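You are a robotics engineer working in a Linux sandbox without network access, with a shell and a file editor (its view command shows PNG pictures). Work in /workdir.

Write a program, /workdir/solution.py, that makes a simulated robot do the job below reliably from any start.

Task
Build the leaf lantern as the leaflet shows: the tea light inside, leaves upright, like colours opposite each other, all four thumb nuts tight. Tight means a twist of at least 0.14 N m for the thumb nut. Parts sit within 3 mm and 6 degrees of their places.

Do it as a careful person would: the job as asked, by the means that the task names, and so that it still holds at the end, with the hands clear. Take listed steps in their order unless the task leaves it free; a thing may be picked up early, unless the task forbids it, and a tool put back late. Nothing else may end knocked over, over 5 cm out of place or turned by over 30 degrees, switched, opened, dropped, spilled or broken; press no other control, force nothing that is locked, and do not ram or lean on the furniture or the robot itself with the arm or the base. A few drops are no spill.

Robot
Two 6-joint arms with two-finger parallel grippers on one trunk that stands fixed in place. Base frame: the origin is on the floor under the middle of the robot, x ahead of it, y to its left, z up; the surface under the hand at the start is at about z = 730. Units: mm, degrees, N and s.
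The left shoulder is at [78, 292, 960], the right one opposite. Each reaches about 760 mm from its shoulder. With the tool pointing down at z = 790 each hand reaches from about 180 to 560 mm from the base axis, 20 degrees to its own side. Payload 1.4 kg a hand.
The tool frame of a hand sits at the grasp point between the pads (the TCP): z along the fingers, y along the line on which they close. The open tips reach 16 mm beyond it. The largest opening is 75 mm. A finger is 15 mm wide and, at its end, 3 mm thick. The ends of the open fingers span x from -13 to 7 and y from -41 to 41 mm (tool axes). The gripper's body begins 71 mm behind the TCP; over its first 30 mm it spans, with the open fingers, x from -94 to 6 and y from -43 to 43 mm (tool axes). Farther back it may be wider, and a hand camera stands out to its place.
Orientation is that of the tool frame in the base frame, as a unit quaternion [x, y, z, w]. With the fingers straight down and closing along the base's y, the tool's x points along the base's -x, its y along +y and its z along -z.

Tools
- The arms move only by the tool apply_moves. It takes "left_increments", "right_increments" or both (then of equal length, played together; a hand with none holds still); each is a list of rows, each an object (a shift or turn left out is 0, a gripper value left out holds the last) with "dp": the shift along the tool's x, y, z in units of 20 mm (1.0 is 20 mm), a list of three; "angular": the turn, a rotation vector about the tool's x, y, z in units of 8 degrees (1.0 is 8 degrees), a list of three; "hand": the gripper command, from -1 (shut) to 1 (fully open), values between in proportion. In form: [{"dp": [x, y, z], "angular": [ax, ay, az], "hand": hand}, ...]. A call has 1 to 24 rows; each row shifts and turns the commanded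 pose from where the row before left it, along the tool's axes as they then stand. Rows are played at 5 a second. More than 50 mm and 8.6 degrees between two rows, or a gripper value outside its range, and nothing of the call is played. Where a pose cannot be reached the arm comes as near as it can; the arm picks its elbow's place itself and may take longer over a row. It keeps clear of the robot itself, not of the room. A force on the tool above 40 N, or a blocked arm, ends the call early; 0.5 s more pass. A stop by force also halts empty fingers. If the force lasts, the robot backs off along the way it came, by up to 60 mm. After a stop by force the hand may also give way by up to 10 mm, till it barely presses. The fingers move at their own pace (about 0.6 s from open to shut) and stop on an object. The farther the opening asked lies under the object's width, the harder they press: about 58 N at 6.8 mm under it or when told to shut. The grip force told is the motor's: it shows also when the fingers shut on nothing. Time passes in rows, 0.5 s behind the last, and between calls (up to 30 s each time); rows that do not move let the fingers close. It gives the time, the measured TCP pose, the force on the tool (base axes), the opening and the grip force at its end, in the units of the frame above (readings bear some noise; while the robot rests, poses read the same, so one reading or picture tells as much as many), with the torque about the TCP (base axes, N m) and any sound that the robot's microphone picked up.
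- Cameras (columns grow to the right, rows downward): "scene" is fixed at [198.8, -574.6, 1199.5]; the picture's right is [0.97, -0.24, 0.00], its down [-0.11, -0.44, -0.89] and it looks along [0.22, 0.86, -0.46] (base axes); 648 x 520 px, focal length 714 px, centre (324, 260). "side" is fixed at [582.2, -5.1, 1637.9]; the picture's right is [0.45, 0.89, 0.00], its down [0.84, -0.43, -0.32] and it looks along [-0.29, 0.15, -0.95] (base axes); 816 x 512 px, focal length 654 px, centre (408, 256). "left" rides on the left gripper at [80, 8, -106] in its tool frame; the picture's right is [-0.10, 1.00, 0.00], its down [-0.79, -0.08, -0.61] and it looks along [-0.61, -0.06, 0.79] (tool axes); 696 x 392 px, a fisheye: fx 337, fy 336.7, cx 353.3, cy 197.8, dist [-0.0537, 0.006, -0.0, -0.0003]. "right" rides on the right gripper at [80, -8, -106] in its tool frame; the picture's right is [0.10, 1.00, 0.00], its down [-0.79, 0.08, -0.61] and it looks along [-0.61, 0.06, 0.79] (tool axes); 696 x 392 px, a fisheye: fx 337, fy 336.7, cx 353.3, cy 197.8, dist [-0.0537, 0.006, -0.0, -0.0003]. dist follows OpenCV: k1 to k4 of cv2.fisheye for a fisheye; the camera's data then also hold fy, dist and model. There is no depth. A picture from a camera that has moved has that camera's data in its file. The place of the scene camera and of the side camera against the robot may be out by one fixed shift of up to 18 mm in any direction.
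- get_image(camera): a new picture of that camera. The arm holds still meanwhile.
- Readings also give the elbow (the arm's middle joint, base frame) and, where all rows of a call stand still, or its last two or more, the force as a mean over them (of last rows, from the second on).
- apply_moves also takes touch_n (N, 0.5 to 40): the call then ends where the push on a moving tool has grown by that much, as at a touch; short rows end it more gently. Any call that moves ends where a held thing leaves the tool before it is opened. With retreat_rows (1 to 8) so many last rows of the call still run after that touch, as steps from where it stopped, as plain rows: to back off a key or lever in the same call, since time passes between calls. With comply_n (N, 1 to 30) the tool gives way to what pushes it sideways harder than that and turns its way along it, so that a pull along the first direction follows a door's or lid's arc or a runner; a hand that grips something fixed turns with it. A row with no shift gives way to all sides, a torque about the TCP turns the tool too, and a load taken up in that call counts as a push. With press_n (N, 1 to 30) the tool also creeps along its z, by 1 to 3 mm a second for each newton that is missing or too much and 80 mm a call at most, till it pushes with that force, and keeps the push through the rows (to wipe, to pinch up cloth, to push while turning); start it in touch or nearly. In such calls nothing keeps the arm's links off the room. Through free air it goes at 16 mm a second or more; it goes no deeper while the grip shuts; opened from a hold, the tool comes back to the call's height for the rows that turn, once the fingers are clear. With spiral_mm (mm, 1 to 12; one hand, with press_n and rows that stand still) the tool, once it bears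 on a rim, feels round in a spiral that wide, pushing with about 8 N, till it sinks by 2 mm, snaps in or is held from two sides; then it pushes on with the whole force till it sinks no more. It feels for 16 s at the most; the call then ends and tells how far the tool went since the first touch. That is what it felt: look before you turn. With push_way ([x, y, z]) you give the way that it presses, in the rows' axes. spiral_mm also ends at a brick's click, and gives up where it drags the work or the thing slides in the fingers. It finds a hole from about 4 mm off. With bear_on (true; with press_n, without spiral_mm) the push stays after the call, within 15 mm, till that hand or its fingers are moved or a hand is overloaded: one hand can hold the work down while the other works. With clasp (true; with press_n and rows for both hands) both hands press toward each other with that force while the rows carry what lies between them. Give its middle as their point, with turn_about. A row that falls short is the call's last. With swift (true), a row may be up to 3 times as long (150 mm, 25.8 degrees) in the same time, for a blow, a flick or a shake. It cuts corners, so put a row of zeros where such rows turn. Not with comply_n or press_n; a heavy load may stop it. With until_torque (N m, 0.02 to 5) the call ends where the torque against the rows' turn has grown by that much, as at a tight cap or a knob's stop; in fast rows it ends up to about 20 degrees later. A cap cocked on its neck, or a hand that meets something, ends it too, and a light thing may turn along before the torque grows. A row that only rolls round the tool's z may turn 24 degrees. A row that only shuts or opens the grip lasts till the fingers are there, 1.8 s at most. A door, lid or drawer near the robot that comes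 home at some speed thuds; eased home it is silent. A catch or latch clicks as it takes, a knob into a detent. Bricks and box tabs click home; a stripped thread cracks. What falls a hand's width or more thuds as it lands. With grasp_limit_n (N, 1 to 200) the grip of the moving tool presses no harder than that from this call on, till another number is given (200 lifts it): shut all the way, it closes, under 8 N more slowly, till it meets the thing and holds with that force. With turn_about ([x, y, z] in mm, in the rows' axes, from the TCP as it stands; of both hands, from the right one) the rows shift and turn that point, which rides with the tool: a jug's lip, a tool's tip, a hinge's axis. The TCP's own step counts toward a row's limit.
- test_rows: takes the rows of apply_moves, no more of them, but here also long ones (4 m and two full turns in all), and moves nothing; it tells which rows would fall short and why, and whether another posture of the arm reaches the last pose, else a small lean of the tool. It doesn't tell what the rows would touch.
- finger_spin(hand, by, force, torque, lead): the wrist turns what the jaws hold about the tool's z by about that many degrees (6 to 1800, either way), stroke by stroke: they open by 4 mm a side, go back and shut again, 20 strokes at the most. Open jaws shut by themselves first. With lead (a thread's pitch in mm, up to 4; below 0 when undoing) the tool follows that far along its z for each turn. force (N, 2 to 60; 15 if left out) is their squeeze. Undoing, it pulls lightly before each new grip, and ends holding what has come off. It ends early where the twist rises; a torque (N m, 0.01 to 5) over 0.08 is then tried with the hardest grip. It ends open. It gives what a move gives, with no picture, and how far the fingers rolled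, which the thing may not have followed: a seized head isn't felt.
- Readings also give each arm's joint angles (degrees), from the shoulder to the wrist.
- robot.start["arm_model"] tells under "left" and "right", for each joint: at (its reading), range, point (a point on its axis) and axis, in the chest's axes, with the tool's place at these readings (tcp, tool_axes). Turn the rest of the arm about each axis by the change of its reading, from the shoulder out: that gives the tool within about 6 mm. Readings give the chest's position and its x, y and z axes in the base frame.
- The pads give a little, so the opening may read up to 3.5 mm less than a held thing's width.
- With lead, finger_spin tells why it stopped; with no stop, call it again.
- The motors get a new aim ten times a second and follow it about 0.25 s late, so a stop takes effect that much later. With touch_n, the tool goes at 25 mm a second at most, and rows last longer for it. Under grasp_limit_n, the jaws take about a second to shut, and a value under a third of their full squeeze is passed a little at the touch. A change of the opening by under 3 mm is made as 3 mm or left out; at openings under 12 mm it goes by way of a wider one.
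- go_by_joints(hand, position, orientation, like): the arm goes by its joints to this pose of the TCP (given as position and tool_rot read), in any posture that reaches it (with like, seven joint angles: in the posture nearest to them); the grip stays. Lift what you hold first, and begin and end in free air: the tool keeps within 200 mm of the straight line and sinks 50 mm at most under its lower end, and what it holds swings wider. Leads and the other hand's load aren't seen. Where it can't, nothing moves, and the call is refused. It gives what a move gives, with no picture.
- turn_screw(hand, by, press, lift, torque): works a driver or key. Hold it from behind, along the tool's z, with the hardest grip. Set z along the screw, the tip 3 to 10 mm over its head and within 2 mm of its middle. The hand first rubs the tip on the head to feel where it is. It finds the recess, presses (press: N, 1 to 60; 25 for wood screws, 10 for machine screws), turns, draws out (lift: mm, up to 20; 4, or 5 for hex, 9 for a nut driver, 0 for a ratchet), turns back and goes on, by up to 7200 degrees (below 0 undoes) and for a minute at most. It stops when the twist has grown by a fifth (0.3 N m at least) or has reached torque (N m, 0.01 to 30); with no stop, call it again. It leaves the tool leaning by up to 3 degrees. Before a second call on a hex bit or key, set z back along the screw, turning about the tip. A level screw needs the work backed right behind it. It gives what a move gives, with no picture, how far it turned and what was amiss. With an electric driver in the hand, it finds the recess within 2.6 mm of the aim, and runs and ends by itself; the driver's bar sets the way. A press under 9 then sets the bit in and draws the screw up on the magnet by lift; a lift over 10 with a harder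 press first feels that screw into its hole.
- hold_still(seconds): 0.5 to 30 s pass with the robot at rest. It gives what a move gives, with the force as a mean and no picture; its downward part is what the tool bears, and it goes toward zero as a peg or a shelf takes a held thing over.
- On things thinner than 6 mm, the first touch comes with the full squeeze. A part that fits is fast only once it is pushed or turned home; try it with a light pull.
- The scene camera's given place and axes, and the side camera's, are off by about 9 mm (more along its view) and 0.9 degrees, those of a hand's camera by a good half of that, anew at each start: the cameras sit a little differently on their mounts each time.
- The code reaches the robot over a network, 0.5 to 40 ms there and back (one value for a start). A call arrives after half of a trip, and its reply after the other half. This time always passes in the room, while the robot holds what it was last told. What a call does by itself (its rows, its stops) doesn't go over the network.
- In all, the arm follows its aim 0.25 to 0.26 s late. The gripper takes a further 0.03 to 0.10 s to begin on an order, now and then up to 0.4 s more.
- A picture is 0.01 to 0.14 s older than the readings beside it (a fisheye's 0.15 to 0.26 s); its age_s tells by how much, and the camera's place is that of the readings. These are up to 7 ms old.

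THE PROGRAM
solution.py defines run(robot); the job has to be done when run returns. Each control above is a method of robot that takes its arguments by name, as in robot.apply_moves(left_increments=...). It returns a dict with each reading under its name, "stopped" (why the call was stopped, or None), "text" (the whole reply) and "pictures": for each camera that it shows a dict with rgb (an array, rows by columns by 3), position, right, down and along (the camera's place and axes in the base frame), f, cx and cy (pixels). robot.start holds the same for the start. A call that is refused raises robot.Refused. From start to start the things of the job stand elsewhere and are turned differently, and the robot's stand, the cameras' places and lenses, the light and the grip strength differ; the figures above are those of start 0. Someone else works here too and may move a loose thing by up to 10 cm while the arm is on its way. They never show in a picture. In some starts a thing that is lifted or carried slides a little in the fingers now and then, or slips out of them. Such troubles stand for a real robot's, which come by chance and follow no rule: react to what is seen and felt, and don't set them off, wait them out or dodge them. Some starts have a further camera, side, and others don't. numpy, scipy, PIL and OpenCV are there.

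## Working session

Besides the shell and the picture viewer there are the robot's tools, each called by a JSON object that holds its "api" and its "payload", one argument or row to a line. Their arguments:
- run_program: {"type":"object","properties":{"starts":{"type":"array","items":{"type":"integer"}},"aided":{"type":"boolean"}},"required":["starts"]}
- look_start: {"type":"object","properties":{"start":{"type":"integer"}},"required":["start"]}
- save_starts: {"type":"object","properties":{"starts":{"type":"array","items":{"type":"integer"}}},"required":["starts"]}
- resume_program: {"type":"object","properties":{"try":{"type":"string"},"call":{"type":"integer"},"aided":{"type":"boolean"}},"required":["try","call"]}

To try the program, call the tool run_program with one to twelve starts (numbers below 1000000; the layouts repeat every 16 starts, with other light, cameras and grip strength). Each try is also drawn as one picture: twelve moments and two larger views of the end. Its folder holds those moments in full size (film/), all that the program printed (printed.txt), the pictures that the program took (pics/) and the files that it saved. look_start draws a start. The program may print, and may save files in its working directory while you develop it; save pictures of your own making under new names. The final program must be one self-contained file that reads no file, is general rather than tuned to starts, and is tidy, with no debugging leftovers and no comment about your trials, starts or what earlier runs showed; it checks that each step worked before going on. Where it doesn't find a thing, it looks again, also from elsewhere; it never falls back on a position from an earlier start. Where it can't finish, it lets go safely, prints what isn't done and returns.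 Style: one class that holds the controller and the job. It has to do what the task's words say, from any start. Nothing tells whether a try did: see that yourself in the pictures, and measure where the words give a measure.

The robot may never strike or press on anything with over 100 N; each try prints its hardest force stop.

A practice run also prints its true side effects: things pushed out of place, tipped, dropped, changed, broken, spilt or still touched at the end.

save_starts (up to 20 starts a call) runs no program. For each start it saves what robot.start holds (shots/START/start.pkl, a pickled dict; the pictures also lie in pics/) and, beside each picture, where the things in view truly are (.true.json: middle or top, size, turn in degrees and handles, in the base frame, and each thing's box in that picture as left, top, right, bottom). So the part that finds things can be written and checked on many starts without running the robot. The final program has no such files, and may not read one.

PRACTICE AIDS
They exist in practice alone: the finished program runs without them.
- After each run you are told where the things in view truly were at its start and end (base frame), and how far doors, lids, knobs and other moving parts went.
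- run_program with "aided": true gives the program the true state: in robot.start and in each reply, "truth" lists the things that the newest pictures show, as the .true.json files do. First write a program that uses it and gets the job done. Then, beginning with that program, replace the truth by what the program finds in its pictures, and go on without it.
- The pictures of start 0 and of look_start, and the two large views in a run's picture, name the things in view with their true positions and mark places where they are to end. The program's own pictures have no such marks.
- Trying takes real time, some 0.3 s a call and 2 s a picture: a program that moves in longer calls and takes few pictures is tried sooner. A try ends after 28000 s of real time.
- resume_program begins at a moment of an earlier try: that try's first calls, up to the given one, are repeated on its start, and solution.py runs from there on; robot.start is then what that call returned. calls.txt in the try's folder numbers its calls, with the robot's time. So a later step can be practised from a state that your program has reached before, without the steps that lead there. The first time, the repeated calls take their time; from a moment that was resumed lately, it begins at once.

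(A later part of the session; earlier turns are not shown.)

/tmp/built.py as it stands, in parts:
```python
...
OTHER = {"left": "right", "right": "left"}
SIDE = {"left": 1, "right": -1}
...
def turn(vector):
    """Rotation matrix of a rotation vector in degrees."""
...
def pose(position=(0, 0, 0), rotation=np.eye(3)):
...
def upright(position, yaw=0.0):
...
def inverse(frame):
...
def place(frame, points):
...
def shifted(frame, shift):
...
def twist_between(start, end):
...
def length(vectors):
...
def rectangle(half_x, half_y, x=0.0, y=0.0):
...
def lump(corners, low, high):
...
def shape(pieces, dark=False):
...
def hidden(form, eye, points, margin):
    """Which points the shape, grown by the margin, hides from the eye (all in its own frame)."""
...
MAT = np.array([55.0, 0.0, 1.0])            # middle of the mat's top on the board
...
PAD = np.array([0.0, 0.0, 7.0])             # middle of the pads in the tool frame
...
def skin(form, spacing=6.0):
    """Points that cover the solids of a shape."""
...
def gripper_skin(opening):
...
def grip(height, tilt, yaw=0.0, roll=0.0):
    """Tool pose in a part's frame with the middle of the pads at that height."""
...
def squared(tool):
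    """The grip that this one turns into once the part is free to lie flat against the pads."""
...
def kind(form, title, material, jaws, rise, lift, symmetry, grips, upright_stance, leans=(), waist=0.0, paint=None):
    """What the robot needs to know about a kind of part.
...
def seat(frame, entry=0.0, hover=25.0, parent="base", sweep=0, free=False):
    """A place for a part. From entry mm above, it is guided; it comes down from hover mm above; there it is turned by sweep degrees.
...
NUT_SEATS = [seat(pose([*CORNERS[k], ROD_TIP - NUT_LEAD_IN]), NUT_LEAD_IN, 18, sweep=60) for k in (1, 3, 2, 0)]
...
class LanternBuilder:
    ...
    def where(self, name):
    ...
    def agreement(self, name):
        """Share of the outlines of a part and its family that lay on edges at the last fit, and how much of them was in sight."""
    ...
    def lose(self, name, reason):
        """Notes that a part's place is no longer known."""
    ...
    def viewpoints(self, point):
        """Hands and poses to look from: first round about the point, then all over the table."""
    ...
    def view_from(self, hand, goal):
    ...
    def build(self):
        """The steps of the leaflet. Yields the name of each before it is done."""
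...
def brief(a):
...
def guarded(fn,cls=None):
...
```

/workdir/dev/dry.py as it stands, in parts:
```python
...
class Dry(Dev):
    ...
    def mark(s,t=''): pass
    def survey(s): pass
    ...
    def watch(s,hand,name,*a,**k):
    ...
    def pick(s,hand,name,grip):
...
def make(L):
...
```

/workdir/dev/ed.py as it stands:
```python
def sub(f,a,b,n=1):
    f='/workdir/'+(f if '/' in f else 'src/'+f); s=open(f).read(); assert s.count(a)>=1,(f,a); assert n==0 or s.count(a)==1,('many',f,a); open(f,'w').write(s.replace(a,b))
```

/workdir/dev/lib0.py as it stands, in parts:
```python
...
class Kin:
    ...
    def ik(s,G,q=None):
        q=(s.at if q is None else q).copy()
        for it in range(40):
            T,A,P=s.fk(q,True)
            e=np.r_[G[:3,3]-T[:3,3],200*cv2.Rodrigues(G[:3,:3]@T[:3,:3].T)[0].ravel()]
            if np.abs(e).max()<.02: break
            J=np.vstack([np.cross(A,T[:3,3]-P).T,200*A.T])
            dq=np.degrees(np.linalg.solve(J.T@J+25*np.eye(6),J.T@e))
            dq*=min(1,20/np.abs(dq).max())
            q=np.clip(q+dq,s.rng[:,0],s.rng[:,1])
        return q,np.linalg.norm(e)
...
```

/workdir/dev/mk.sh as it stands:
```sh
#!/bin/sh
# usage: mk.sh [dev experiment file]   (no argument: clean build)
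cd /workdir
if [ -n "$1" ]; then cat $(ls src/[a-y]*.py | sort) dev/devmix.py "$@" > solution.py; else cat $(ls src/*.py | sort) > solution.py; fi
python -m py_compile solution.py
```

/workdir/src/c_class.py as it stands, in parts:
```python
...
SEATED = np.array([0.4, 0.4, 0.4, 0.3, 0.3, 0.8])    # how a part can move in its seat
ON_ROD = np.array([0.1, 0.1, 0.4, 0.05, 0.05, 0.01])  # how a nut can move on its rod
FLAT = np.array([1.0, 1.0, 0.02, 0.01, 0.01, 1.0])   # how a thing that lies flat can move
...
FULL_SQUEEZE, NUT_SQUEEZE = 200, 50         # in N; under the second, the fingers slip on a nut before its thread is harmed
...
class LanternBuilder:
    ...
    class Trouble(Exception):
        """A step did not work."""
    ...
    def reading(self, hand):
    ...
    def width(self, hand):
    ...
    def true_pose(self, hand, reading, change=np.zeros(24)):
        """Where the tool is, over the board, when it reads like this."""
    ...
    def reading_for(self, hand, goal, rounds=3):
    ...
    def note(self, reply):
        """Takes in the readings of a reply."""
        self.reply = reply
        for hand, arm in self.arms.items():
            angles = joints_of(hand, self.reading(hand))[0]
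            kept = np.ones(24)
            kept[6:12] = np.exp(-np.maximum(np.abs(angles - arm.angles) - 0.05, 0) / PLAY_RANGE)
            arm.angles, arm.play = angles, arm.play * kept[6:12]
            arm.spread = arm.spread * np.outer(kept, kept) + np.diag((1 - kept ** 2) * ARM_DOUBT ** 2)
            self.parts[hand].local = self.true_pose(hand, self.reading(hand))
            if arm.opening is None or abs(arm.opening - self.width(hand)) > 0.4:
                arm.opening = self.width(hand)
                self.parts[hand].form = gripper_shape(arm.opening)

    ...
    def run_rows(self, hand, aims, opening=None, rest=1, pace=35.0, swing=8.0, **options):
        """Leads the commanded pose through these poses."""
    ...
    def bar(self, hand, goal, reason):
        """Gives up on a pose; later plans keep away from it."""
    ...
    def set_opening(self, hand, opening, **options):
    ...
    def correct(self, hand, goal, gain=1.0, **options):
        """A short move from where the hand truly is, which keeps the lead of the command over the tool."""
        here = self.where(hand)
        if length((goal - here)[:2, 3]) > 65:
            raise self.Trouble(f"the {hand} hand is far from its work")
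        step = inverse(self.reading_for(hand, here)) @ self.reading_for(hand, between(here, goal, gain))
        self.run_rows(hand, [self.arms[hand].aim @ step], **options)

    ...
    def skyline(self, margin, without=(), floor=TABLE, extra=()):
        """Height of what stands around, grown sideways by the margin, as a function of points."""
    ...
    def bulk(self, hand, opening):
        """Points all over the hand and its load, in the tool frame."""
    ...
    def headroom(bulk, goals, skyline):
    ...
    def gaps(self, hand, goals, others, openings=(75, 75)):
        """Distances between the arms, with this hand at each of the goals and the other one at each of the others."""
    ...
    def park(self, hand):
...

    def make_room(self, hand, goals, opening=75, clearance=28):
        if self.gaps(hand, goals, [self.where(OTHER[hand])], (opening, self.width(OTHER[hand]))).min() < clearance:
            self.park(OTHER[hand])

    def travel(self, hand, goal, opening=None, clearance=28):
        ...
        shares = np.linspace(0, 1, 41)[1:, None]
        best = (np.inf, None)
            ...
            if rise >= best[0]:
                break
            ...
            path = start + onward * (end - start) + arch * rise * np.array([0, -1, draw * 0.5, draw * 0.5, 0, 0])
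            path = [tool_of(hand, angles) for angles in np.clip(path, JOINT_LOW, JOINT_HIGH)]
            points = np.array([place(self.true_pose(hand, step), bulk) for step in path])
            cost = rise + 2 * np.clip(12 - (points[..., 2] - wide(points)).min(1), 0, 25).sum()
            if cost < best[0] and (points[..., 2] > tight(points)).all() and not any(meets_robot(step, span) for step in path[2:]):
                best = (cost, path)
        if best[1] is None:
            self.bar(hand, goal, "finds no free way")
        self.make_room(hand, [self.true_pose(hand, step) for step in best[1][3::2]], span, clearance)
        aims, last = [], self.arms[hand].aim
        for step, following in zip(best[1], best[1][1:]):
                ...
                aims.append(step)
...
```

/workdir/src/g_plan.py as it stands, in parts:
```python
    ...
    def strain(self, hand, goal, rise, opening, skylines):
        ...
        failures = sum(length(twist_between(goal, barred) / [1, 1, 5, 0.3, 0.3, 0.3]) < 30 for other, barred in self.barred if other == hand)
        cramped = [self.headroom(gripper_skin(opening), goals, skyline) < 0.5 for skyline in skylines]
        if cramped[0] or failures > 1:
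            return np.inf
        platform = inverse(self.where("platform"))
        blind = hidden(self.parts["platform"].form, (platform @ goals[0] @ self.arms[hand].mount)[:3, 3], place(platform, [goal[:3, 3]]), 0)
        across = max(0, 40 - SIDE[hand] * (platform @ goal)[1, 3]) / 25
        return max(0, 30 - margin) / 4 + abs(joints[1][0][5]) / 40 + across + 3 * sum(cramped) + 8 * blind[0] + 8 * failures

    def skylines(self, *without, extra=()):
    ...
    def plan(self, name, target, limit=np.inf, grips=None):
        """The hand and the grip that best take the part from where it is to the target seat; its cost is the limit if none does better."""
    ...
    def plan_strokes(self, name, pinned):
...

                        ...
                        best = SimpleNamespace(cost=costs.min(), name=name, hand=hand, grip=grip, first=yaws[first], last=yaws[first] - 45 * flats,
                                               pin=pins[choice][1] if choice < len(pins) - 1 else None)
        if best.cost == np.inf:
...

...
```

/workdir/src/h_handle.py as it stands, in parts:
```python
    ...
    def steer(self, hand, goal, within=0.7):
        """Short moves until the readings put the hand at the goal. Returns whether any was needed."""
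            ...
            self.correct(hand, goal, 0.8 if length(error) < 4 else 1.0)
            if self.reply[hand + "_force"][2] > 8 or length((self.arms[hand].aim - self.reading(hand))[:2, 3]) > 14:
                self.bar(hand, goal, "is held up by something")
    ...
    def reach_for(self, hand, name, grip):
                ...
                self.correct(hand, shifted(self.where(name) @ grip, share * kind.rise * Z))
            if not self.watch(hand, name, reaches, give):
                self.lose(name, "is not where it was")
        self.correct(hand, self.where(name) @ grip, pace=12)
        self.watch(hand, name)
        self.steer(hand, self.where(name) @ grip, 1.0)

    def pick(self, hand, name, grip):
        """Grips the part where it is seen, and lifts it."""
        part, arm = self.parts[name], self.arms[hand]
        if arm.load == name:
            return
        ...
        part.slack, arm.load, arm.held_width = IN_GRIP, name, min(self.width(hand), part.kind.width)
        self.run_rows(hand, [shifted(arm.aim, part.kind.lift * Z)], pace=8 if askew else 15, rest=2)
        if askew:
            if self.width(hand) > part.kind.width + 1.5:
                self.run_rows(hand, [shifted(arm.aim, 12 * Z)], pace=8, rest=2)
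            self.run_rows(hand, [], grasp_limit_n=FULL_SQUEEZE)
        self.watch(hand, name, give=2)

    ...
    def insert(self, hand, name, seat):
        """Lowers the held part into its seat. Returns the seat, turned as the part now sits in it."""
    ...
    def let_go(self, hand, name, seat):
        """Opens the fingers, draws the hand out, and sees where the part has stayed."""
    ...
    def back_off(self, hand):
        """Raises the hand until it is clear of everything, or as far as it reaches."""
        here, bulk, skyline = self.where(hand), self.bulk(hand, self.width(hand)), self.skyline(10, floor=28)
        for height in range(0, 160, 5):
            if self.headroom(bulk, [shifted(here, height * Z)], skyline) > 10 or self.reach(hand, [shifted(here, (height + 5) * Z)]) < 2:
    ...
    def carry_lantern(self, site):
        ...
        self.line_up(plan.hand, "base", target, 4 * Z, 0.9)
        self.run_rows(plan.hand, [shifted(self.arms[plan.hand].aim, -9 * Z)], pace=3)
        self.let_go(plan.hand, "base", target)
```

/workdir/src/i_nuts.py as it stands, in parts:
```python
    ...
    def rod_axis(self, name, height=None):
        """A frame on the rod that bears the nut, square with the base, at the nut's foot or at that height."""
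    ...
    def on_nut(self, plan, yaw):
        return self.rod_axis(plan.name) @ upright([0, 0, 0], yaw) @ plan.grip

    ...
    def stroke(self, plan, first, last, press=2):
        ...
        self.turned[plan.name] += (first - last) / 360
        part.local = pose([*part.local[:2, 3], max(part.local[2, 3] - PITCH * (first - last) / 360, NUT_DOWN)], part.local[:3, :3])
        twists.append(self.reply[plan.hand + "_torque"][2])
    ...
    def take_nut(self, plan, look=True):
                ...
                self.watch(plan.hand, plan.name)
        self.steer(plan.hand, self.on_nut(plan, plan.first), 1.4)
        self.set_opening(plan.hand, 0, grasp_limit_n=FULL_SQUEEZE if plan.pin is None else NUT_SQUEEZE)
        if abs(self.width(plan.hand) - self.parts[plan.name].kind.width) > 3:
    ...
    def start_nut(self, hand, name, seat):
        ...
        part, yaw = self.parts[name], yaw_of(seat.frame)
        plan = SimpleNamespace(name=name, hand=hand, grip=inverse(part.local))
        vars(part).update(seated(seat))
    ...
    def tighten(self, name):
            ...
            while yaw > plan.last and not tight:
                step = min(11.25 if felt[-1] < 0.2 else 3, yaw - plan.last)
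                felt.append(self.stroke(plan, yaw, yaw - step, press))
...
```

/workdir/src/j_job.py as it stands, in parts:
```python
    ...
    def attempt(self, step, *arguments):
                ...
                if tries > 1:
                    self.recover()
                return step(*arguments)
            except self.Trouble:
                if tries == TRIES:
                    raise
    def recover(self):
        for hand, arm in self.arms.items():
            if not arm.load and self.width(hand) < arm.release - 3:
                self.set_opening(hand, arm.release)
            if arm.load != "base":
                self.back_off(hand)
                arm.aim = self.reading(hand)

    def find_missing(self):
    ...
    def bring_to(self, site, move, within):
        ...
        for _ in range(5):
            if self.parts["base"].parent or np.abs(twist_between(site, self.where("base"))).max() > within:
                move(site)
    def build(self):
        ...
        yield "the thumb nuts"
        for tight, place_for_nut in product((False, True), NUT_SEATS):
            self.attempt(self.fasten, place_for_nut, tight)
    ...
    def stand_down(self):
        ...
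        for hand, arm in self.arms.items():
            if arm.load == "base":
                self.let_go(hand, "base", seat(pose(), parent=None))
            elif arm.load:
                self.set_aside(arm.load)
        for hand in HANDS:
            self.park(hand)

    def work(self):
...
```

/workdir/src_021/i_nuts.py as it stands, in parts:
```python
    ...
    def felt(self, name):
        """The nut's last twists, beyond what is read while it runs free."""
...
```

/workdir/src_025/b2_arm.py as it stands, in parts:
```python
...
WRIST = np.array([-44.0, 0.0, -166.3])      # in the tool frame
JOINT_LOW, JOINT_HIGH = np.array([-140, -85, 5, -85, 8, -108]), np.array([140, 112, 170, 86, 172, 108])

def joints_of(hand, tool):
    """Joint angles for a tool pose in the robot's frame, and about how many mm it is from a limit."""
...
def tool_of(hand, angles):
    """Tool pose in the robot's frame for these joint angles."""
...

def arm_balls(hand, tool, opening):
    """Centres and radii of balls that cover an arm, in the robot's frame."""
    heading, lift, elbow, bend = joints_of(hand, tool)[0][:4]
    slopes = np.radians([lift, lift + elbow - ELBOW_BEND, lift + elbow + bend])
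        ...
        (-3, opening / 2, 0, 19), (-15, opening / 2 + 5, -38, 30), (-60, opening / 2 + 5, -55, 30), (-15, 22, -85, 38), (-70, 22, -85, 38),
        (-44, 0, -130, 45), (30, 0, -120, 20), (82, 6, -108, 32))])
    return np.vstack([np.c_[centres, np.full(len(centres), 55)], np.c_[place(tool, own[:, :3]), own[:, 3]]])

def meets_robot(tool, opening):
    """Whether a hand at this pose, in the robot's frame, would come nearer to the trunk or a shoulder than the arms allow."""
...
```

```bash
cd /workdir; rm -rf src_027; cp -r src src_027; python - <<'E'
import sys; sys.path.insert(0,'dev')
from ed import sub
# wrist motor
sub('b2_arm.py','JOINT_LOW, JOINT_HIGH =','MOTOR = skin(shape(lump(rectangle(32, 31, -62), -34, 34)), 15)   # sticks out of the wrist, and does not roll with the hand\nJOINT_LOW, JOINT_HIGH =')
sub('b2_arm.py','''def arm_balls(hand, tool, opening):''','''def with_motor(bulk, roll):
    """These points of a hand and those of its wrist's motor, in the tool frame."""
    return np.vstack([bulk, WRIST + MOTOR @ turn(Z * roll)])


def arm_balls(hand, tool, opening):''')
sub('b2_arm.py','heading, lift, elbow, bend = joints_of(hand, tool)[0][:4]','heading, lift, elbow, bend, _, roll = joints_of(hand, tool)[0]')
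sub('b2_arm.py','''(82, 6, -108, 32))])
''','''(82, 6, -108, 32))] + [[*WRIST + MOTOR.mean(0) @ turn(Z * roll), 42]])
''')
sub('g_plan.py','''        cramped = [self.headroom(gripper_skin(opening), goals, skyline) < 0.5 for skyline in skylines]
''','''        roll = joints[1][0][5]
        cramped = [self.headroom(with_motor(gripper_skin(opening), roll), goals, skyline) < 0.5 for skyline in skylines]
''')
sub('g_plan.py','''        platform = inverse(self.where("platform"))
        blind = hidden(self.parts["platform"].form, (platform @ goals[0] @ self.arms[hand].mount)[:3, 3], place(platform, [goal[:3, 3]]), 0)
        across = max(0, 40 - SIDE[hand] * (platform @ goal)[1, 3]) / 25
        return max(0, 30 - margin) / 4 + abs(joints[1][0][5]) / 40 + across + 3 * sum(cramped) + 8 * blind[0] + 8 * failures
''','''        sight = np.linspace((goals[0] @ self.arms[hand].mount)[:3, 3], place(goal, PAD), 20)
        blind = (sight[:, 2] < skylines[1](sight)).any()
        across = max(0, 40 - SIDE[hand] * reading[1, 3]) / 25
        return max(0, 30 - margin) / 4 + abs(roll) / 40 + across + 3 * sum(cramped) + 8 * blind + 8 * failures
''')
# travel
sub('c_class.py','''            path = [tool_of(hand, angles) for angles in np.clip(path, JOINT_LOW, JOINT_HIGH)]
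            points = np.array([place(self.true_pose(hand, step), bulk) for step in path])
            cost = rise + 2 * np.clip(12 - (points[..., 2] - wide(points)).min(1), 0, 25).sum()
            if cost < best[0] and (points[..., 2] > tight(points)).all() and not any(meets_robot(step, span) for step in path[2:]):
                best = (cost, path)
        if best[1] is None:
            self.bar(hand, goal, "finds no free way")
        self.make_room(hand, [self.true_pose(hand, step) for step in best[1][3::2]], span, clearance)
''','''            rolls, path = path[:, 5], [tool_of(hand, angles) for angles in np.clip(path, JOINT_LOW, JOINT_HIGH)]
            poses = [self.true_pose(hand, step) for step in path]
            points = np.array([place(step, with_motor(bulk, roll)) for step, roll in zip(poses, rolls)])
            cost = rise + 2 * np.clip(12 - (points[..., 2] - wide(points)).min(1), 0, 25).sum()
            if cost < best[0] and (points[..., 2] > tight(points)).all() and not any(meets_robot(step, span) for step in path[2:]):
                crowded = self.crowded(hand, poses[3::2], span, clearance)
                best = min(best, (cost + 60 * crowded, path, crowded), key=lambda option: option[0])
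        if best[1] is None:
            self.bar(hand, goal, "finds no free way")
        if best[2]:
            self.park(OTHER[hand])
''')
sub('c_class.py','''    def make_room(self, hand, goals, opening=75, clearance=28):
        if self.gaps(hand, goals, [self.where(OTHER[hand])], (opening, self.width(OTHER[hand]))).min() < clearance:
            self.park(OTHER[hand])
''','''    def crowded(self, hand, goals, opening, clearance):
        return self.gaps(hand, goals, [self.where(OTHER[hand])], (opening, self.width(OTHER[hand]))).min() < clearance

    def make_room(self, hand, goals, opening=75):
        if self.crowded(hand, goals, opening, 28):
            self.park(OTHER[hand])
''')
sub('c_class.py','raise self.Trouble(f"the {hand} hand is far from its work")','self.bar(hand, goal, "is far from its work")')
# hidden part, steering with the lantern
sub('h_handle.py','''            if self.reply[hand + "_force"][2] > 8 or length((self.arms[hand].aim - self.reading(hand))[:2, 3]) > 14:''',
'''            lead = length((self.arms[hand].aim - self.reading(hand))[:2, 3])
            if self.reply[hand + "_force"][2] > 8 or lead > (25 if self.arms[hand].load == "base" else 14):''')
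sub('h_handle.py','''            if not self.watch(hand, name, reaches, give):
                self.lose(name, "is not where it was")
''','''            if not self.watch(hand, name, reaches, give):
                if self.agreement(name)[1] < 8:
                    self.bar(hand, self.where(name) @ grip, f"does not see the {kind.title}")
                self.lose(name, "is not where it was")
''')
# askew pick
sub('h_handle.py','''        """Grips the part where it is seen, and lifts it."""''','''        """Grips the part where it is seen, and lifts it.

        A pane that only a slanted hand reaches is held lightly while its slot would jam it, and firmly before it swings free."""''')
sub('h_handle.py','''        self.run_rows(hand, [shifted(arm.aim, part.kind.lift * Z)], pace=8 if askew else 15, rest=2)
        if askew:
            if self.width(hand) > part.kind.width + 1.5:
                self.run_rows(hand, [shifted(arm.aim, 12 * Z)], pace=8, rest=2)
            self.run_rows(hand, [], grasp_limit_n=FULL_SQUEEZE)
''','''        lifted = shifted(arm.aim, part.kind.lift * Z)
        if askew:
            self.run_rows(hand, [shifted(arm.aim, 13 * Z)], pace=7)
            self.run_rows(hand, [], 0, rest=2, grasp_limit_n=FULL_SQUEEZE)
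        self.run_rows(hand, [lifted], pace=15, rest=2)
''')
sub('h_handle.py','''        self.run_rows(plan.hand, [shifted(self.arms[plan.hand].aim, -9 * Z)], pace=3)
        self.let_go(plan.hand, "base", target)
''','''        self.put_lantern_down(plan.hand)

    def put_lantern_down(self, hand):
        self.run_rows(hand, [shifted(self.arms[hand].aim, -(self.where("base")[2, 3] + 4) * Z)], pace=3)
        self.let_go(hand, "base", seat(pose(MAT), parent=None))
''')
sub('j_job.py','''            if not arm.load and self.width(hand) < arm.release - 3:
                self.set_opening(hand, arm.release)
            if arm.load != "base":
                self.back_off(hand)
                arm.aim = self.reading(hand)
''','''            if arm.load == "base":
                self.put_lantern_down(hand)
            if not arm.load and self.width(hand) < arm.release - 3:
                self.set_opening(hand, arm.release)
            self.back_off(hand)
            arm.aim = self.reading(hand)
''')
sub('j_job.py','''        for hand, arm in self.arms.items():
            if arm.load == "base":
                self.let_go(hand, "base", seat(pose(), parent=None))
            elif arm.load:
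''','''        self.recover()
        for arm in self.arms.values():
            if arm.load:
''')
sub('j_job.py','if self.parts["base"].parent or np.abs(','if np.abs(')
sub('j_job.py','product((False, True), NUT_SEATS)','product((False, True, True), NUT_SEATS)')
# nuts
sub('i_nuts.py','''        return self.rod_axis(plan.name) @ upright([0, 0, 0], yaw) @ plan.grip''','''        """Pose of the hand on the nut. In the course of a stroke it draws the lantern back by as much as that has crept."""
        return shifted(self.rod_axis(plan.name), (plan.first - yaw) * plan.pull) @ upright([0, 0, 0], yaw) @ plan.grip''')
sub('i_nuts.py','''        part.local = pose([*part.local[:2, 3], max(''','''        part.local = pose([*50 * np.sign(part.local[:2, 3]), max(''')
sub('i_nuts.py','''        self.steer(plan.hand, self.on_nut(plan, plan.first), 1.4)
''','''        plan.pull = np.clip(plan.anchor - self.rod_axis(plan.name)[:3, 3], -4, 4) * [1, 1, 0] / (plan.first - plan.last)
        self.steer(plan.hand, self.on_nut(plan, plan.first), 1.4)
''')
sub('i_nuts.py','grip=inverse(part.local))','grip=inverse(part.local), first=yaw, pull=0)')
sub('g_plan.py','''                                               pin=pins[choice][1] if choice < len(pins) - 1 else None)''','''                                               pin=pins[choice][1] if choice < len(pins) - 1 else None, anchor=axis[:3, 3], pull=0)''')
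sub('b2_arm.py','ON_ROD = np.array([0.1, 0.1, 0.4,','ON_ROD = np.array([0.25, 0.25, 0.4,')
sub('i_nuts.py','step = min(11.25 if felt[-1] < 0.2 else 3, yaw - plan.last)','step = min(9 if felt[-1] < 0.2 else 3, yaw - plan.last)')
E
cd dev; (python dry.py 0 1 2 3 4 5 6 7 > /tmp/d1.txt 2>&1 &); python dry.py 8 9 10 11 12 13 14 15 > /tmp/d2.txt 2>&1; sleep 20; cat /tmp/d1.txt /tmp/d2.txt | cut -c1-520
```

```text
0 [350. 122.] 77s site[395.  20.] board[  45. -102.] drag ASIDE light:r0 light:r25 post3:l30 post1:l20 post0:l20 post2:l20 pane0:r30 pane1:l20 pane2:r15 pane3:r15 roof:l20 nut0:r10 [r180 NOPIN c52] nut2:l10 [l180 NOPIN c50] nut3:l40 [l180 NOPIN c51] nut1:r15 [r180 NOPIN c50] [r90 pin40 c25] [l180 pin40 c22] [l90 pin40 c25] [r135 pin40 c23] [r90 pin40 c25] [l180 pin40 c22] [l90 pin40 c25] [r135 pin40 c23] base:l20 dome:l15
1 [450. -28.] 76s site[375. -40.] board[-75. -12.] light:r25 ASIDE nut1:l10 ASIDE nut2:l10 ASIDE nut3:r10 drag post3:l40 post2:l20 post1:l20 post0:l20 pane0:r15 pane1:r15 pane2:r15 pane3:r15 roof:l20 nut3:r10 [r180 NOPIN c50] nut2:l10 [l180 NOPIN c51] nut1:l10 [l180 NOPIN c52] nut0:r10 [r180 NOPIN c50] [r90 pin40 c26] [l180 pin40 c25] [l90 pin40 c26] [r180 pin40 c23] [r90 pin40 c26] [l180 pin40 c25] [l90 pin40 c26] [r180 pin40 c23] base:r30 dome:r30
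2 [450. -28.] 72s site[375. -40.] board[-75. -12.] light:r25 ASIDE nut1:l10 ASIDE nut2:r10 ASIDE nut3:r10 drag post3:l40 post2:l20 post1:l20 post0:l20 pane0:r15 pane1:r15 pane2:r15 pane3:r15 roof:l20 nut2:r10 [r180 NOPIN c50] nut0:l10 [l180 NOPIN c51] nut1:l10 [l180 NOPIN c52] nut3:r0 [r180 NOPIN c50] [r90 pin40 c26] [l180 pin40 c25] [l90 pin40 c26] [r180 pin40 c23] [r90 pin40 c26] [l180 pin40 c25] [l90 pin40 c26] [r180 pin40 c23] base:r30 dome:r30
3 [400.  22.] 81s site[395. -40.] board[ -5. -62.] light:r25 ASIDE nut1:r10 drag post2:l40 post3:l20 post1:l20 post0:l20 pane0:r20 pane1:r15 pane2:r15 pane3:r15 roof:l20 nut1:r10 [r180 NOPIN c50] nut0:l10 [l180 NOPIN c51] ASIDE nut3:r15 nut3:r20 [l135 NOPIN c55] nut2:r15 [r180 NOPIN c50] [r90 pin40 c26] [l135 pin40 c25] [l90 pin40 c27] [r180 pin40 c24] [r90 pin40 c26] [l135 pin40 c25] [l90 pin40 c27] [r180 pin40 c24] base:r20 dome:r20
4 [400. -28.] 61s site[455. -28.] board[55.  0.] light:r25 (blind) post0:r25 post3:l30 post2:l30 post1:l20 pane3:r45 pane2:r30 pane1:r15 pane0:r15 roof:l20 nut3:r20 [r135 NOPIN c55] nut2:r10 [l180 NOPIN c52] nut1:l40 [l90 NOPIN c60] nut0:r40 [r180 NOPIN c50] [r90 pin40 c28] [l135 pin40 c25] [l90 pin40 c28] [r135 pin40 c24] [r90 pin40 c28] [l135 pin40 c25] [l90 pin40 c28] [r135 pin40 c24] dome:r20
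5 [500.  22.] 70s site[415. -40.] board[-85. -62.] ASIDE nut1:r10 ASIDE nut2:l10 ASIDE nut3:l10 ASIDE dome:r10 drag light:r25 post2:l45 post3:l25 post1:l25 post0:l20 pane0:r25 pane1:r20 pane2:r30 pane3:r23r-17 roof:l20 (blind) nut2:r10 [r180 NOPIN c51] nut3:l10 [l180 NOPIN c51] nut0:l20 [l135 NOPIN c56] (blind) nut1:r0 [r180 NOPIN c50] [r90 pin40 c26] [l135 pin40 c26] [l90 pin40 c27] [r135 pin40 c24] [r90 pin40 c26] [l135 pin40 c26] [l90 pin40 c27] [r135 pin40 c24] base:r40 dome:r40
6 [350. -28.] 24s site[405. -28.] board[55.  0.] ASIDE light:r30 light:r25 TROUBLE the right hand finds no free way
7 [350. 122.] 71s site[395.  20.] board[  45. -102.] ASIDE dome:r20 drag ASIDE light:r0 light:r25 post3:l30 post1:l20 post0:l20 post2:l20 pane0:r30 pane1:l20 pane2:r15 pane3:r15 roof:l20 nut2:l20 [r180 NOPIN c52] nut1:l10 [l180 NOPIN c50] nut0:l10 [l180 NOPIN c51] nut3:r15 [r180 NOPIN c50] [r90 pin40 c25] [l180 pin40 c22] [l90 pin40 c25] [r135 pin40 c23] [r90 pin40 c25] [l180 pin40 c22] [l90 pin40 c25] [r135 pin40 c23] base:l20 dome:l20
8 [450.  22.] 75s site[375. -40.] board[-75. -62.] light:r30 ASIDE nut0:l10 ASIDE nut2:r10 drag post2:l40 post3:l20 post1:l20 post0:l20 pane0:r15 pane1:r15 pane2:r15 pane3:r20 roof:l20 nut2:r0 [r180 NOPIN c50] nut1:l10 [l180 NOPIN c51] nut0:l10 [l180 NOPIN c52] nut3:l10 [r180 NOPIN c50] [r90 pin40 c26] [l180 pin40 c25] [l90 pin40 c26] [r180 pin40 c23] [r90 pin40 c26] [l180 pin40 c25] [l90 pin40 c26] [r180 pin40 c23] base:r30 dome:r30
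9 [400.  72.] 66s site[415. -40.] board[  15. -112.] light:l30 ASIDE nut1:r10 drag post2:l45 post1:l25 post0:l25 post3:l20 pane0:r25 pane1:r20 pane2:r15 pane3:r15 roof:l20 nut1:r10 [r180 NOPIN c51] nut2:l10 [l180 NOPIN c51] nut0:l20 [l135 NOPIN c56] (blind) nut3:r10 [r180 NOPIN c50] [r90 pin40 c26] [l135 pin40 c26] [l90 pin40 c27] [r135 pin40 c24] [r90 pin40 c26] [l135 pin40 c26] [l90 pin40 c27] [r135 pin40 c24] base:l20 dome:r30
10 [450. 122.] 76s site[375.  20.] board[ -75. -102.] light:l25 ASIDE nut0:l10 ASIDE nut2:l10 ASIDE nut3:r10 drag post1:l25 post0:l20 post2:l20 post3:l20 pane0:r25 pane1:r25 pane2:r20 pane3:r50 roof:l20 nut3:r10 [r180 NOPIN c51] nut0:l10 [l180 NOPIN c50] nut1:l10 [l180 NOPIN c50] nut2:l0 [r180 NOPIN c50] [r135 pin40 c25] [l180 pin40 c22] [l90 pin40 c25] [r135 pin40 c23] [r135 pin40 c25] [l180 pin40 c22] [l90 pin40 c25] [r135 pin40 c23] base:l20 dome:r40
11 [500. -78.] 69s site[415. -40.] board[-85.  38.] light:r25 ASIDE nut0:l30 ASIDE nut1:r10 ASIDE nut3:r10 drag post0:r30 post3:l25 post2:l25 post1:l20 pane1:r25 pane0:r20 pane3:r21r15 pane2:r17r7 roof:l30 nut2:r10 [r180 NOPIN c51] nut0:l10 [l180 NOPIN c51] nut3:r20 [l135 NOPIN c56] nut1:r10 [r180 NOPIN c50] [r90 pin40 c26] [l135 pin40 c26] [l90 pin40 c27] [r135 pin40 c24] [r90 pin40 c26] [l135 pin40 c26] [l90 pin40 c27] [r135 pin40 c24] base:r30 dome:r30
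12 [500. -28.] 72s site[415. -40.] board[-85. -12.] light:r30 ASIDE nut0:l10 ASIDE nut1:l10 ASIDE nut2:l10 ASIDE nut3:r10 drag post3:l45 post2:l25 post1:l25 post0:l20 pane0:r25 pane1:r20 pane2:r17r-7 pane3:r21r-15 roof:l30 nut3:r10 [r180 NOPIN c51] nut2:l10 [l180 NOPIN c51] nut1:l20 [l135 NOPIN c56] (blind) nut0:r10 [r180 NOPIN c50] [r90 pin40 c26] [l135 pin40 c26] [l90 pin40 c27] [r135 pin40 c24] [r90 pin40 c26] [l135 pin40 c26] [l90 pin40 c27] [r135 pin40 c24] base:r30 dome:r40
13 [400. -28.] 59s site[455. -28.] board[55.  0.] light:r25 (blind) post0:r25 post3:l30 post2:l30 post1:l20 pane3:r45 pane2:r30 pane1:r15 pane0:r15 roof:l20 nut2:r20 [r135 NOPIN c55] nut0:l10 [l180 NOPIN c52] nut1:r40 [l90 NOPIN c60] nut3:r0 [r180 NOPIN c50] [r90 pin40 c28] [l135 pin40 c25] [l90 pin40 c28] [r135 pin40 c24] [r90 pin40 c28] [l135 pin40 c25] [l90 pin40 c28] [r135 pin40 c24] dome:r20
14 [350.  22.] 61s site[395. -40.] board[ 45. -62.] light:l25 ASIDE nut1:l10 drag (blind) post0:r25 post2:l20 post3:l20 post1:l20 pane0:r20 pane1:r15 pane2:r15 pane3:r15 roof:l20 nut2:r10 [r180 NOPIN c50] nut0:l10 [l180 NOPIN c51] nut1:l20 [l135 NOPIN c55] nut3:r15 [r180 NOPIN c50] [r90 pin40 c26] [l135 pin40 c25] [l90 pin40 c27] [r180 pin40 c24] [r90 pin40 c26] [l135 pin40 c25] [l90 pin40 c27] [r180 pin40 c24] base:r20 dome:r20
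15 [500. -28.] 63s site[415. -40.] board[-85. -12.] light:r30 ASIDE nut0:l10 ASIDE nut2:r10 ASIDE nut3:r10 drag post3:l45 post2:l25 post1:l25 post0:l20 pane0:r25 pane1:r20 pane2:r17r-7 pane3:r21r-15 roof:l20 nut3:r10 [r180 NOPIN c51] nut1:l10 [l180 NOPIN c51] nut0:l20 [l135 NOPIN c56] nut2:r0 [r180 NOPIN c50] [r90 pin40 c26] [l135 pin40 c26] [l90 pin40 c27] [r135 pin40 c24] [r90 pin40 c26] [l135 pin40 c26] [l90 pin40 c27] [r135 pin40 c24] base:r30 dome:r40Traceback (most recent call last):
  File "<stdin>", line 126, in <module>
  File "/workdir/dev/ed.py", line 2, in sub
    f='/workdir/'+(f if '/' in f else 'src/'+f); s=open(f).read(); assert s.count(a)>=1,(f,a); assert n==0 or s.count(a)==1,('many',f,a); open(f,'w').write(s.replace(a,b))
                                                                          ^^^^^^^^^^^^^
AssertionError: ('/workdir/src/b2_arm.py', 'ON_ROD = np.array([0.1, 0.1, 0.4,')
```

```bash
cd /workdir; python - <<'E'
import sys; sys.path.insert(0,'dev')
from ed import sub
sub('c_class.py','ON_ROD = np.array([0.1, 0.1, 0.4,','ON_ROD = np.array([0.25, 0.25, 0.4,')
sub('i_nuts.py','step = min(11.25 if felt[-1] < 0.2 else 3, yaw - plan.last)','step = min(9 if felt[-1] < 0.2 else 3, yaw - plan.last)')
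E
cd dev; cat > t6.py <<'E'
from dry import *
s,o=make('6'); tr=Dry.travel
def travel(s,hand,goal,opening=None,**k):
    try: return tr(s,hand,goal,opening,**k)
    except s.Trouble:
        print(hand,brief(s.where(hand)),brief(goal),opening,joints_of(hand,s.arms[hand].aim),joints_of(hand,s.reading_for(hand,goal)))
        sk=s.skyline(1)
        for g in (s.where(hand),goal):
            r=s.reading_for(hand,g); P=place(g,with_motor(s.bulk(hand,opening or s.width(hand)),joints_of(hand,r)[0][5])); h=P[:,2]-sk(P); print(h.min(),P[h.argmin()],meets_robot(r,opening or s.width(hand)))
        raise
Dry.travel=travel
try: list(s.build())
except s.Trouble: pass
E
python t6.py
```

```text
right <[-109.76   52.39   60.61] z[-0.42  0.27 -0.87] yaw 147> <[-113.61   51.49   67.67] z[ 0.13  0.4  -0.91] yaw -108> 52 (array([ 42.51,  42.39, 100.76,  45.08,  61.05,  73.39]), np.float64(138.45530260339882)) (array([ 60.47,  21.14, 122.83,  11.47,  85.15, -10.48]), np.float64(188.67079824606373))
40.90767664977317 [ 4.59 33.11 56.91] False
50.21130913087035 [-86.01  42.96  50.21] False
```

```bash
cd /workdir/dev; cat > t6.py <<'E'
from dry import *
s,o=make('6'); tr=Dry.travel
def travel(s,hand,goal,opening=None,**k):
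    try: return tr(s,hand,goal,opening,**k)
    except s.Trouble:
        start,end=joints_of(hand,s.arms[hand].aim)[0],joints_of(hand,s.reading_for(hand,goal))[0]; sk=s.skyline(1); shares=np.linspace(0,1,41)[1:,None]
        for rise,ramp,draw in ((0,1,0),(12,.4,0),(30,.15,0),(30,.15,-.7)):
            arch = np.minimum(np.minimum(shares, 1 - shares) / ramp, 1)
            onward = shares if rise == 0 else np.clip((shares - 0.3 * ramp) / (1 - 0.6 * ramp), 0, 1)
            path = start + onward * (end - start) + arch * rise * np.array([0, -1, draw * 0.5, draw * 0.5, 0, 0])
            o=[]
            for a in path[::3]:
                r=tool_of(hand,a); P=place(s.true_pose(hand,r),with_motor(s.bulk(hand,52),a[5])); h=P[:,2]-sk(P); o.append('%.0f%s'%(h.min(),'M'*meets_robot(r,52)))
            print(*o)
        raise
Dry.travel=travel
try: list(s.build())
except s.Trouble: pass
E
python t6.py
```

```text
Traceback (most recent call last):
  File "/workdir/dev/t6.py", line 4, in travel
    try: return tr(s,hand,goal,opening,**k)
                ~~^^^^^^^^^^^^^^^^^^^^^^^^^
  File "/tmp/built.py", line 2064, in g
    t=time.time(); r=f(s,*a,**k)
                     ~^^^^^^^^^^
  File "/tmp/built.py", line 742, in travel
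    self.bar(hand, goal, "finds no free way")
    ~~~~~~~~^^^^^^^^^^^^^^^^^^^^^^^^^^^^^^^^^
  File "/tmp/built.py", line 2064, in g
    t=time.time(); r=f(s,*a,**k)
                     ~^^^^^^^^^^
  File "/tmp/built.py", line 639, in bar
    raise self.Trouble(f"the {hand} hand {reason}")
off.LanternBuilder.Trouble: the right hand finds no free way

During handling of the above exception, another exception occurred:

Traceback (most recent call last):
  File "/workdir/dev/t6.py", line 17, in <module>
    try: list(s.build())
         ~~~~^^^^^^^^^^^
  File "/tmp/built.py", line 1939, in build
    self.attempt(self.install, ["light"], LIGHT_SEAT)
    ~~~~~~~~~~~~^^^^^^^^^^^^^^^^^^^^^^^^^^^^^^^^^^^^^
  File "/workdir/dev/dry.py", line 45, in attempt
    try: return step(*a)
                ~~~~^^^^
  File "/tmp/built.py", line 2064, in g
    t=time.time(); r=f(s,*a,**k)
                     ~^^^^^^^^^^
  File "/tmp/built.py", line 1900, in install
    hand, name = self.fetch(self.waiting(names), seat)
                 ~~~~~~~~~~^^^^^^^^^^^^^^^^^^^^^^^^^^^
  File "/tmp/built.py", line 2064, in g
    t=time.time(); r=f(s,*a,**k)
                     ~^^^^^^^^^^
  File "/tmp/built.py", line 1698, in fetch
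    self.pick(best.hand, best.name, best.grip)
    ~~~~~~~~~^^^^^^^^^^^^^^^^^^^^^^^^^^^^^^^^^
  File "/workdir/dev/dry.py", line 30, in pick
    s.out.append(f"{name}:{hand[0]}{lean_of(grip@np.diag([-1,1,-1,1])):.0f}"+(f"r{np.degrees(grip[2,1]):.0f}" if abs(grip[2,1])>.01 else '')); super().pick(hand,name,grip)
                                                                                                                                               ~~~~~~~~~~~~^^^^^^^^^^^^^^^^
  File "/tmp/built.py", line 2064, in g
    t=time.time(); r=f(s,*a,**k)
                     ~^^^^^^^^^^
  File "/tmp/built.py", line 1580, in pick
    self.reach_for(hand, name, grip)
    ~~~~~~~~~~~~~~^^^^^^^^^^^^^^^^^^
  File "/tmp/built.py", line 1561, in reach_for
    self.travel(hand, shifted(self.where(name) @ grip, kind.rise * Z), kind.opening)
    ~~~~~~~~~~~^^^^^^^^^^^^^^^^^^^^^^^^^^^^^^^^^^^^^^^^^^^^^^^^^^^^^^^^^^^^^^^^^^^^^
  File "/workdir/dev/t6.py", line 13, in travel
    r=tool_of(hand,a); P=place(s.true_pose(hand,r),with_motor(s.bulk(hand,52),a[5])); h=P[:,2]-sk(P); o.append('%.0f%s'%(h.min(),'M'*meets_robot(r,52)))
                                                                                                                                 ~~~^~~~~~~~~~~~~~~~~~
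TypeError: can't multiply sequence by non-int of type 'numpy.bool'
```

```bash
cd /workdir/dev; sed -i "s/'M'\*meets_robot(r,52)/'M'*int(meets_robot(r,52))/" t6.py; python t6.py 2>&1 | tail -5
```

```text
42 -55 -21 33 31 22 14M 5M 0M -3M -6M -10M 44M 50
46 -42 -24 13 68 76 64 57 47 32 42 75 64 50
-28 84 169 177 162 148 138 133 128 122 123 232 144 50
-18 103 200 209 222 238 259 295 297 295 290 291 177 50
```

```bash
cd /workdir; python - <<'E'
import sys; sys.path.insert(0,'dev')
from ed import sub
sub('h_handle.py','''        here, bulk, skyline = self.where(hand), self.bulk(hand, self.width(hand)), self.skyline(10, floor=28)
''','''        here, skyline = self.where(hand), self.skyline(10, floor=28)
        bulk = with_motor(self.bulk(hand, self.width(hand)), self.arms[hand].angles[5])
''')
E
cat > dev/x12.py <<'E'
def job(s):
    s.survey(); rng=np.random.default_rng(int(s.reply['clock']*1000)+int(abs(s.reply['left_force'][0])*100))
    pl=s.where('platform')
    for k,name in enumerate(('pane3','pane2')):
        spot=upright([*place(pl,[rng.uniform(330,430),-150-120*k+rng.uniform(-20,20),0])[:2],60],rng.uniform(0,180))
        tgt=seat(spot,hover=30,parent=None); p=s.plan(name,tgt)
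        if not p.hand: print('noplan',name); continue
        print(name,'roll %.0f'%np.degrees(np.arcsin(p.grip[2,1])),end=' ')
        try:
            b=s.arms['right'].stand.copy()
            s.pick(p.hand,name,p.grip); print('w',s.width(p.hand),'sup %.2f'%s.parts[name].support,twist_between(squared(p.grip),inverse(s.parts[name].local)).round(0),end=' ')
            s.travel(p.hand,p.goal); s.watch(p.hand,name); print('sup %.2f'%s.parts[name].support,end='; ')
            s.arms[p.hand].load=None; s.set_opening(p.hand,20)
            try: s.lose(name,'dropped')
            except s.Trouble: pass
            s.back_off(p.hand)
        except s.Trouble as e: print('TROUBLE',e,end='; '); s.recover()
    s.mark('dropped')
    for name in list(s.missing):
        for hand,goal in s.viewpoints(s.missing[name].lost_at)[:4]:
            with suppress(s.Trouble): s.view_from(hand,goal)
    s.mark('looked')
run=guarded(job)
E
sh dev/mk.sh dev/x12.py; cd dev; python dry.py 6 | cut -c1-400
```

```text
6 [350. -28.] 24s site[405. -28.] board[55.  0.] ASIDE light:r30 light:r25 TROUBLE the right hand finds no free way
```

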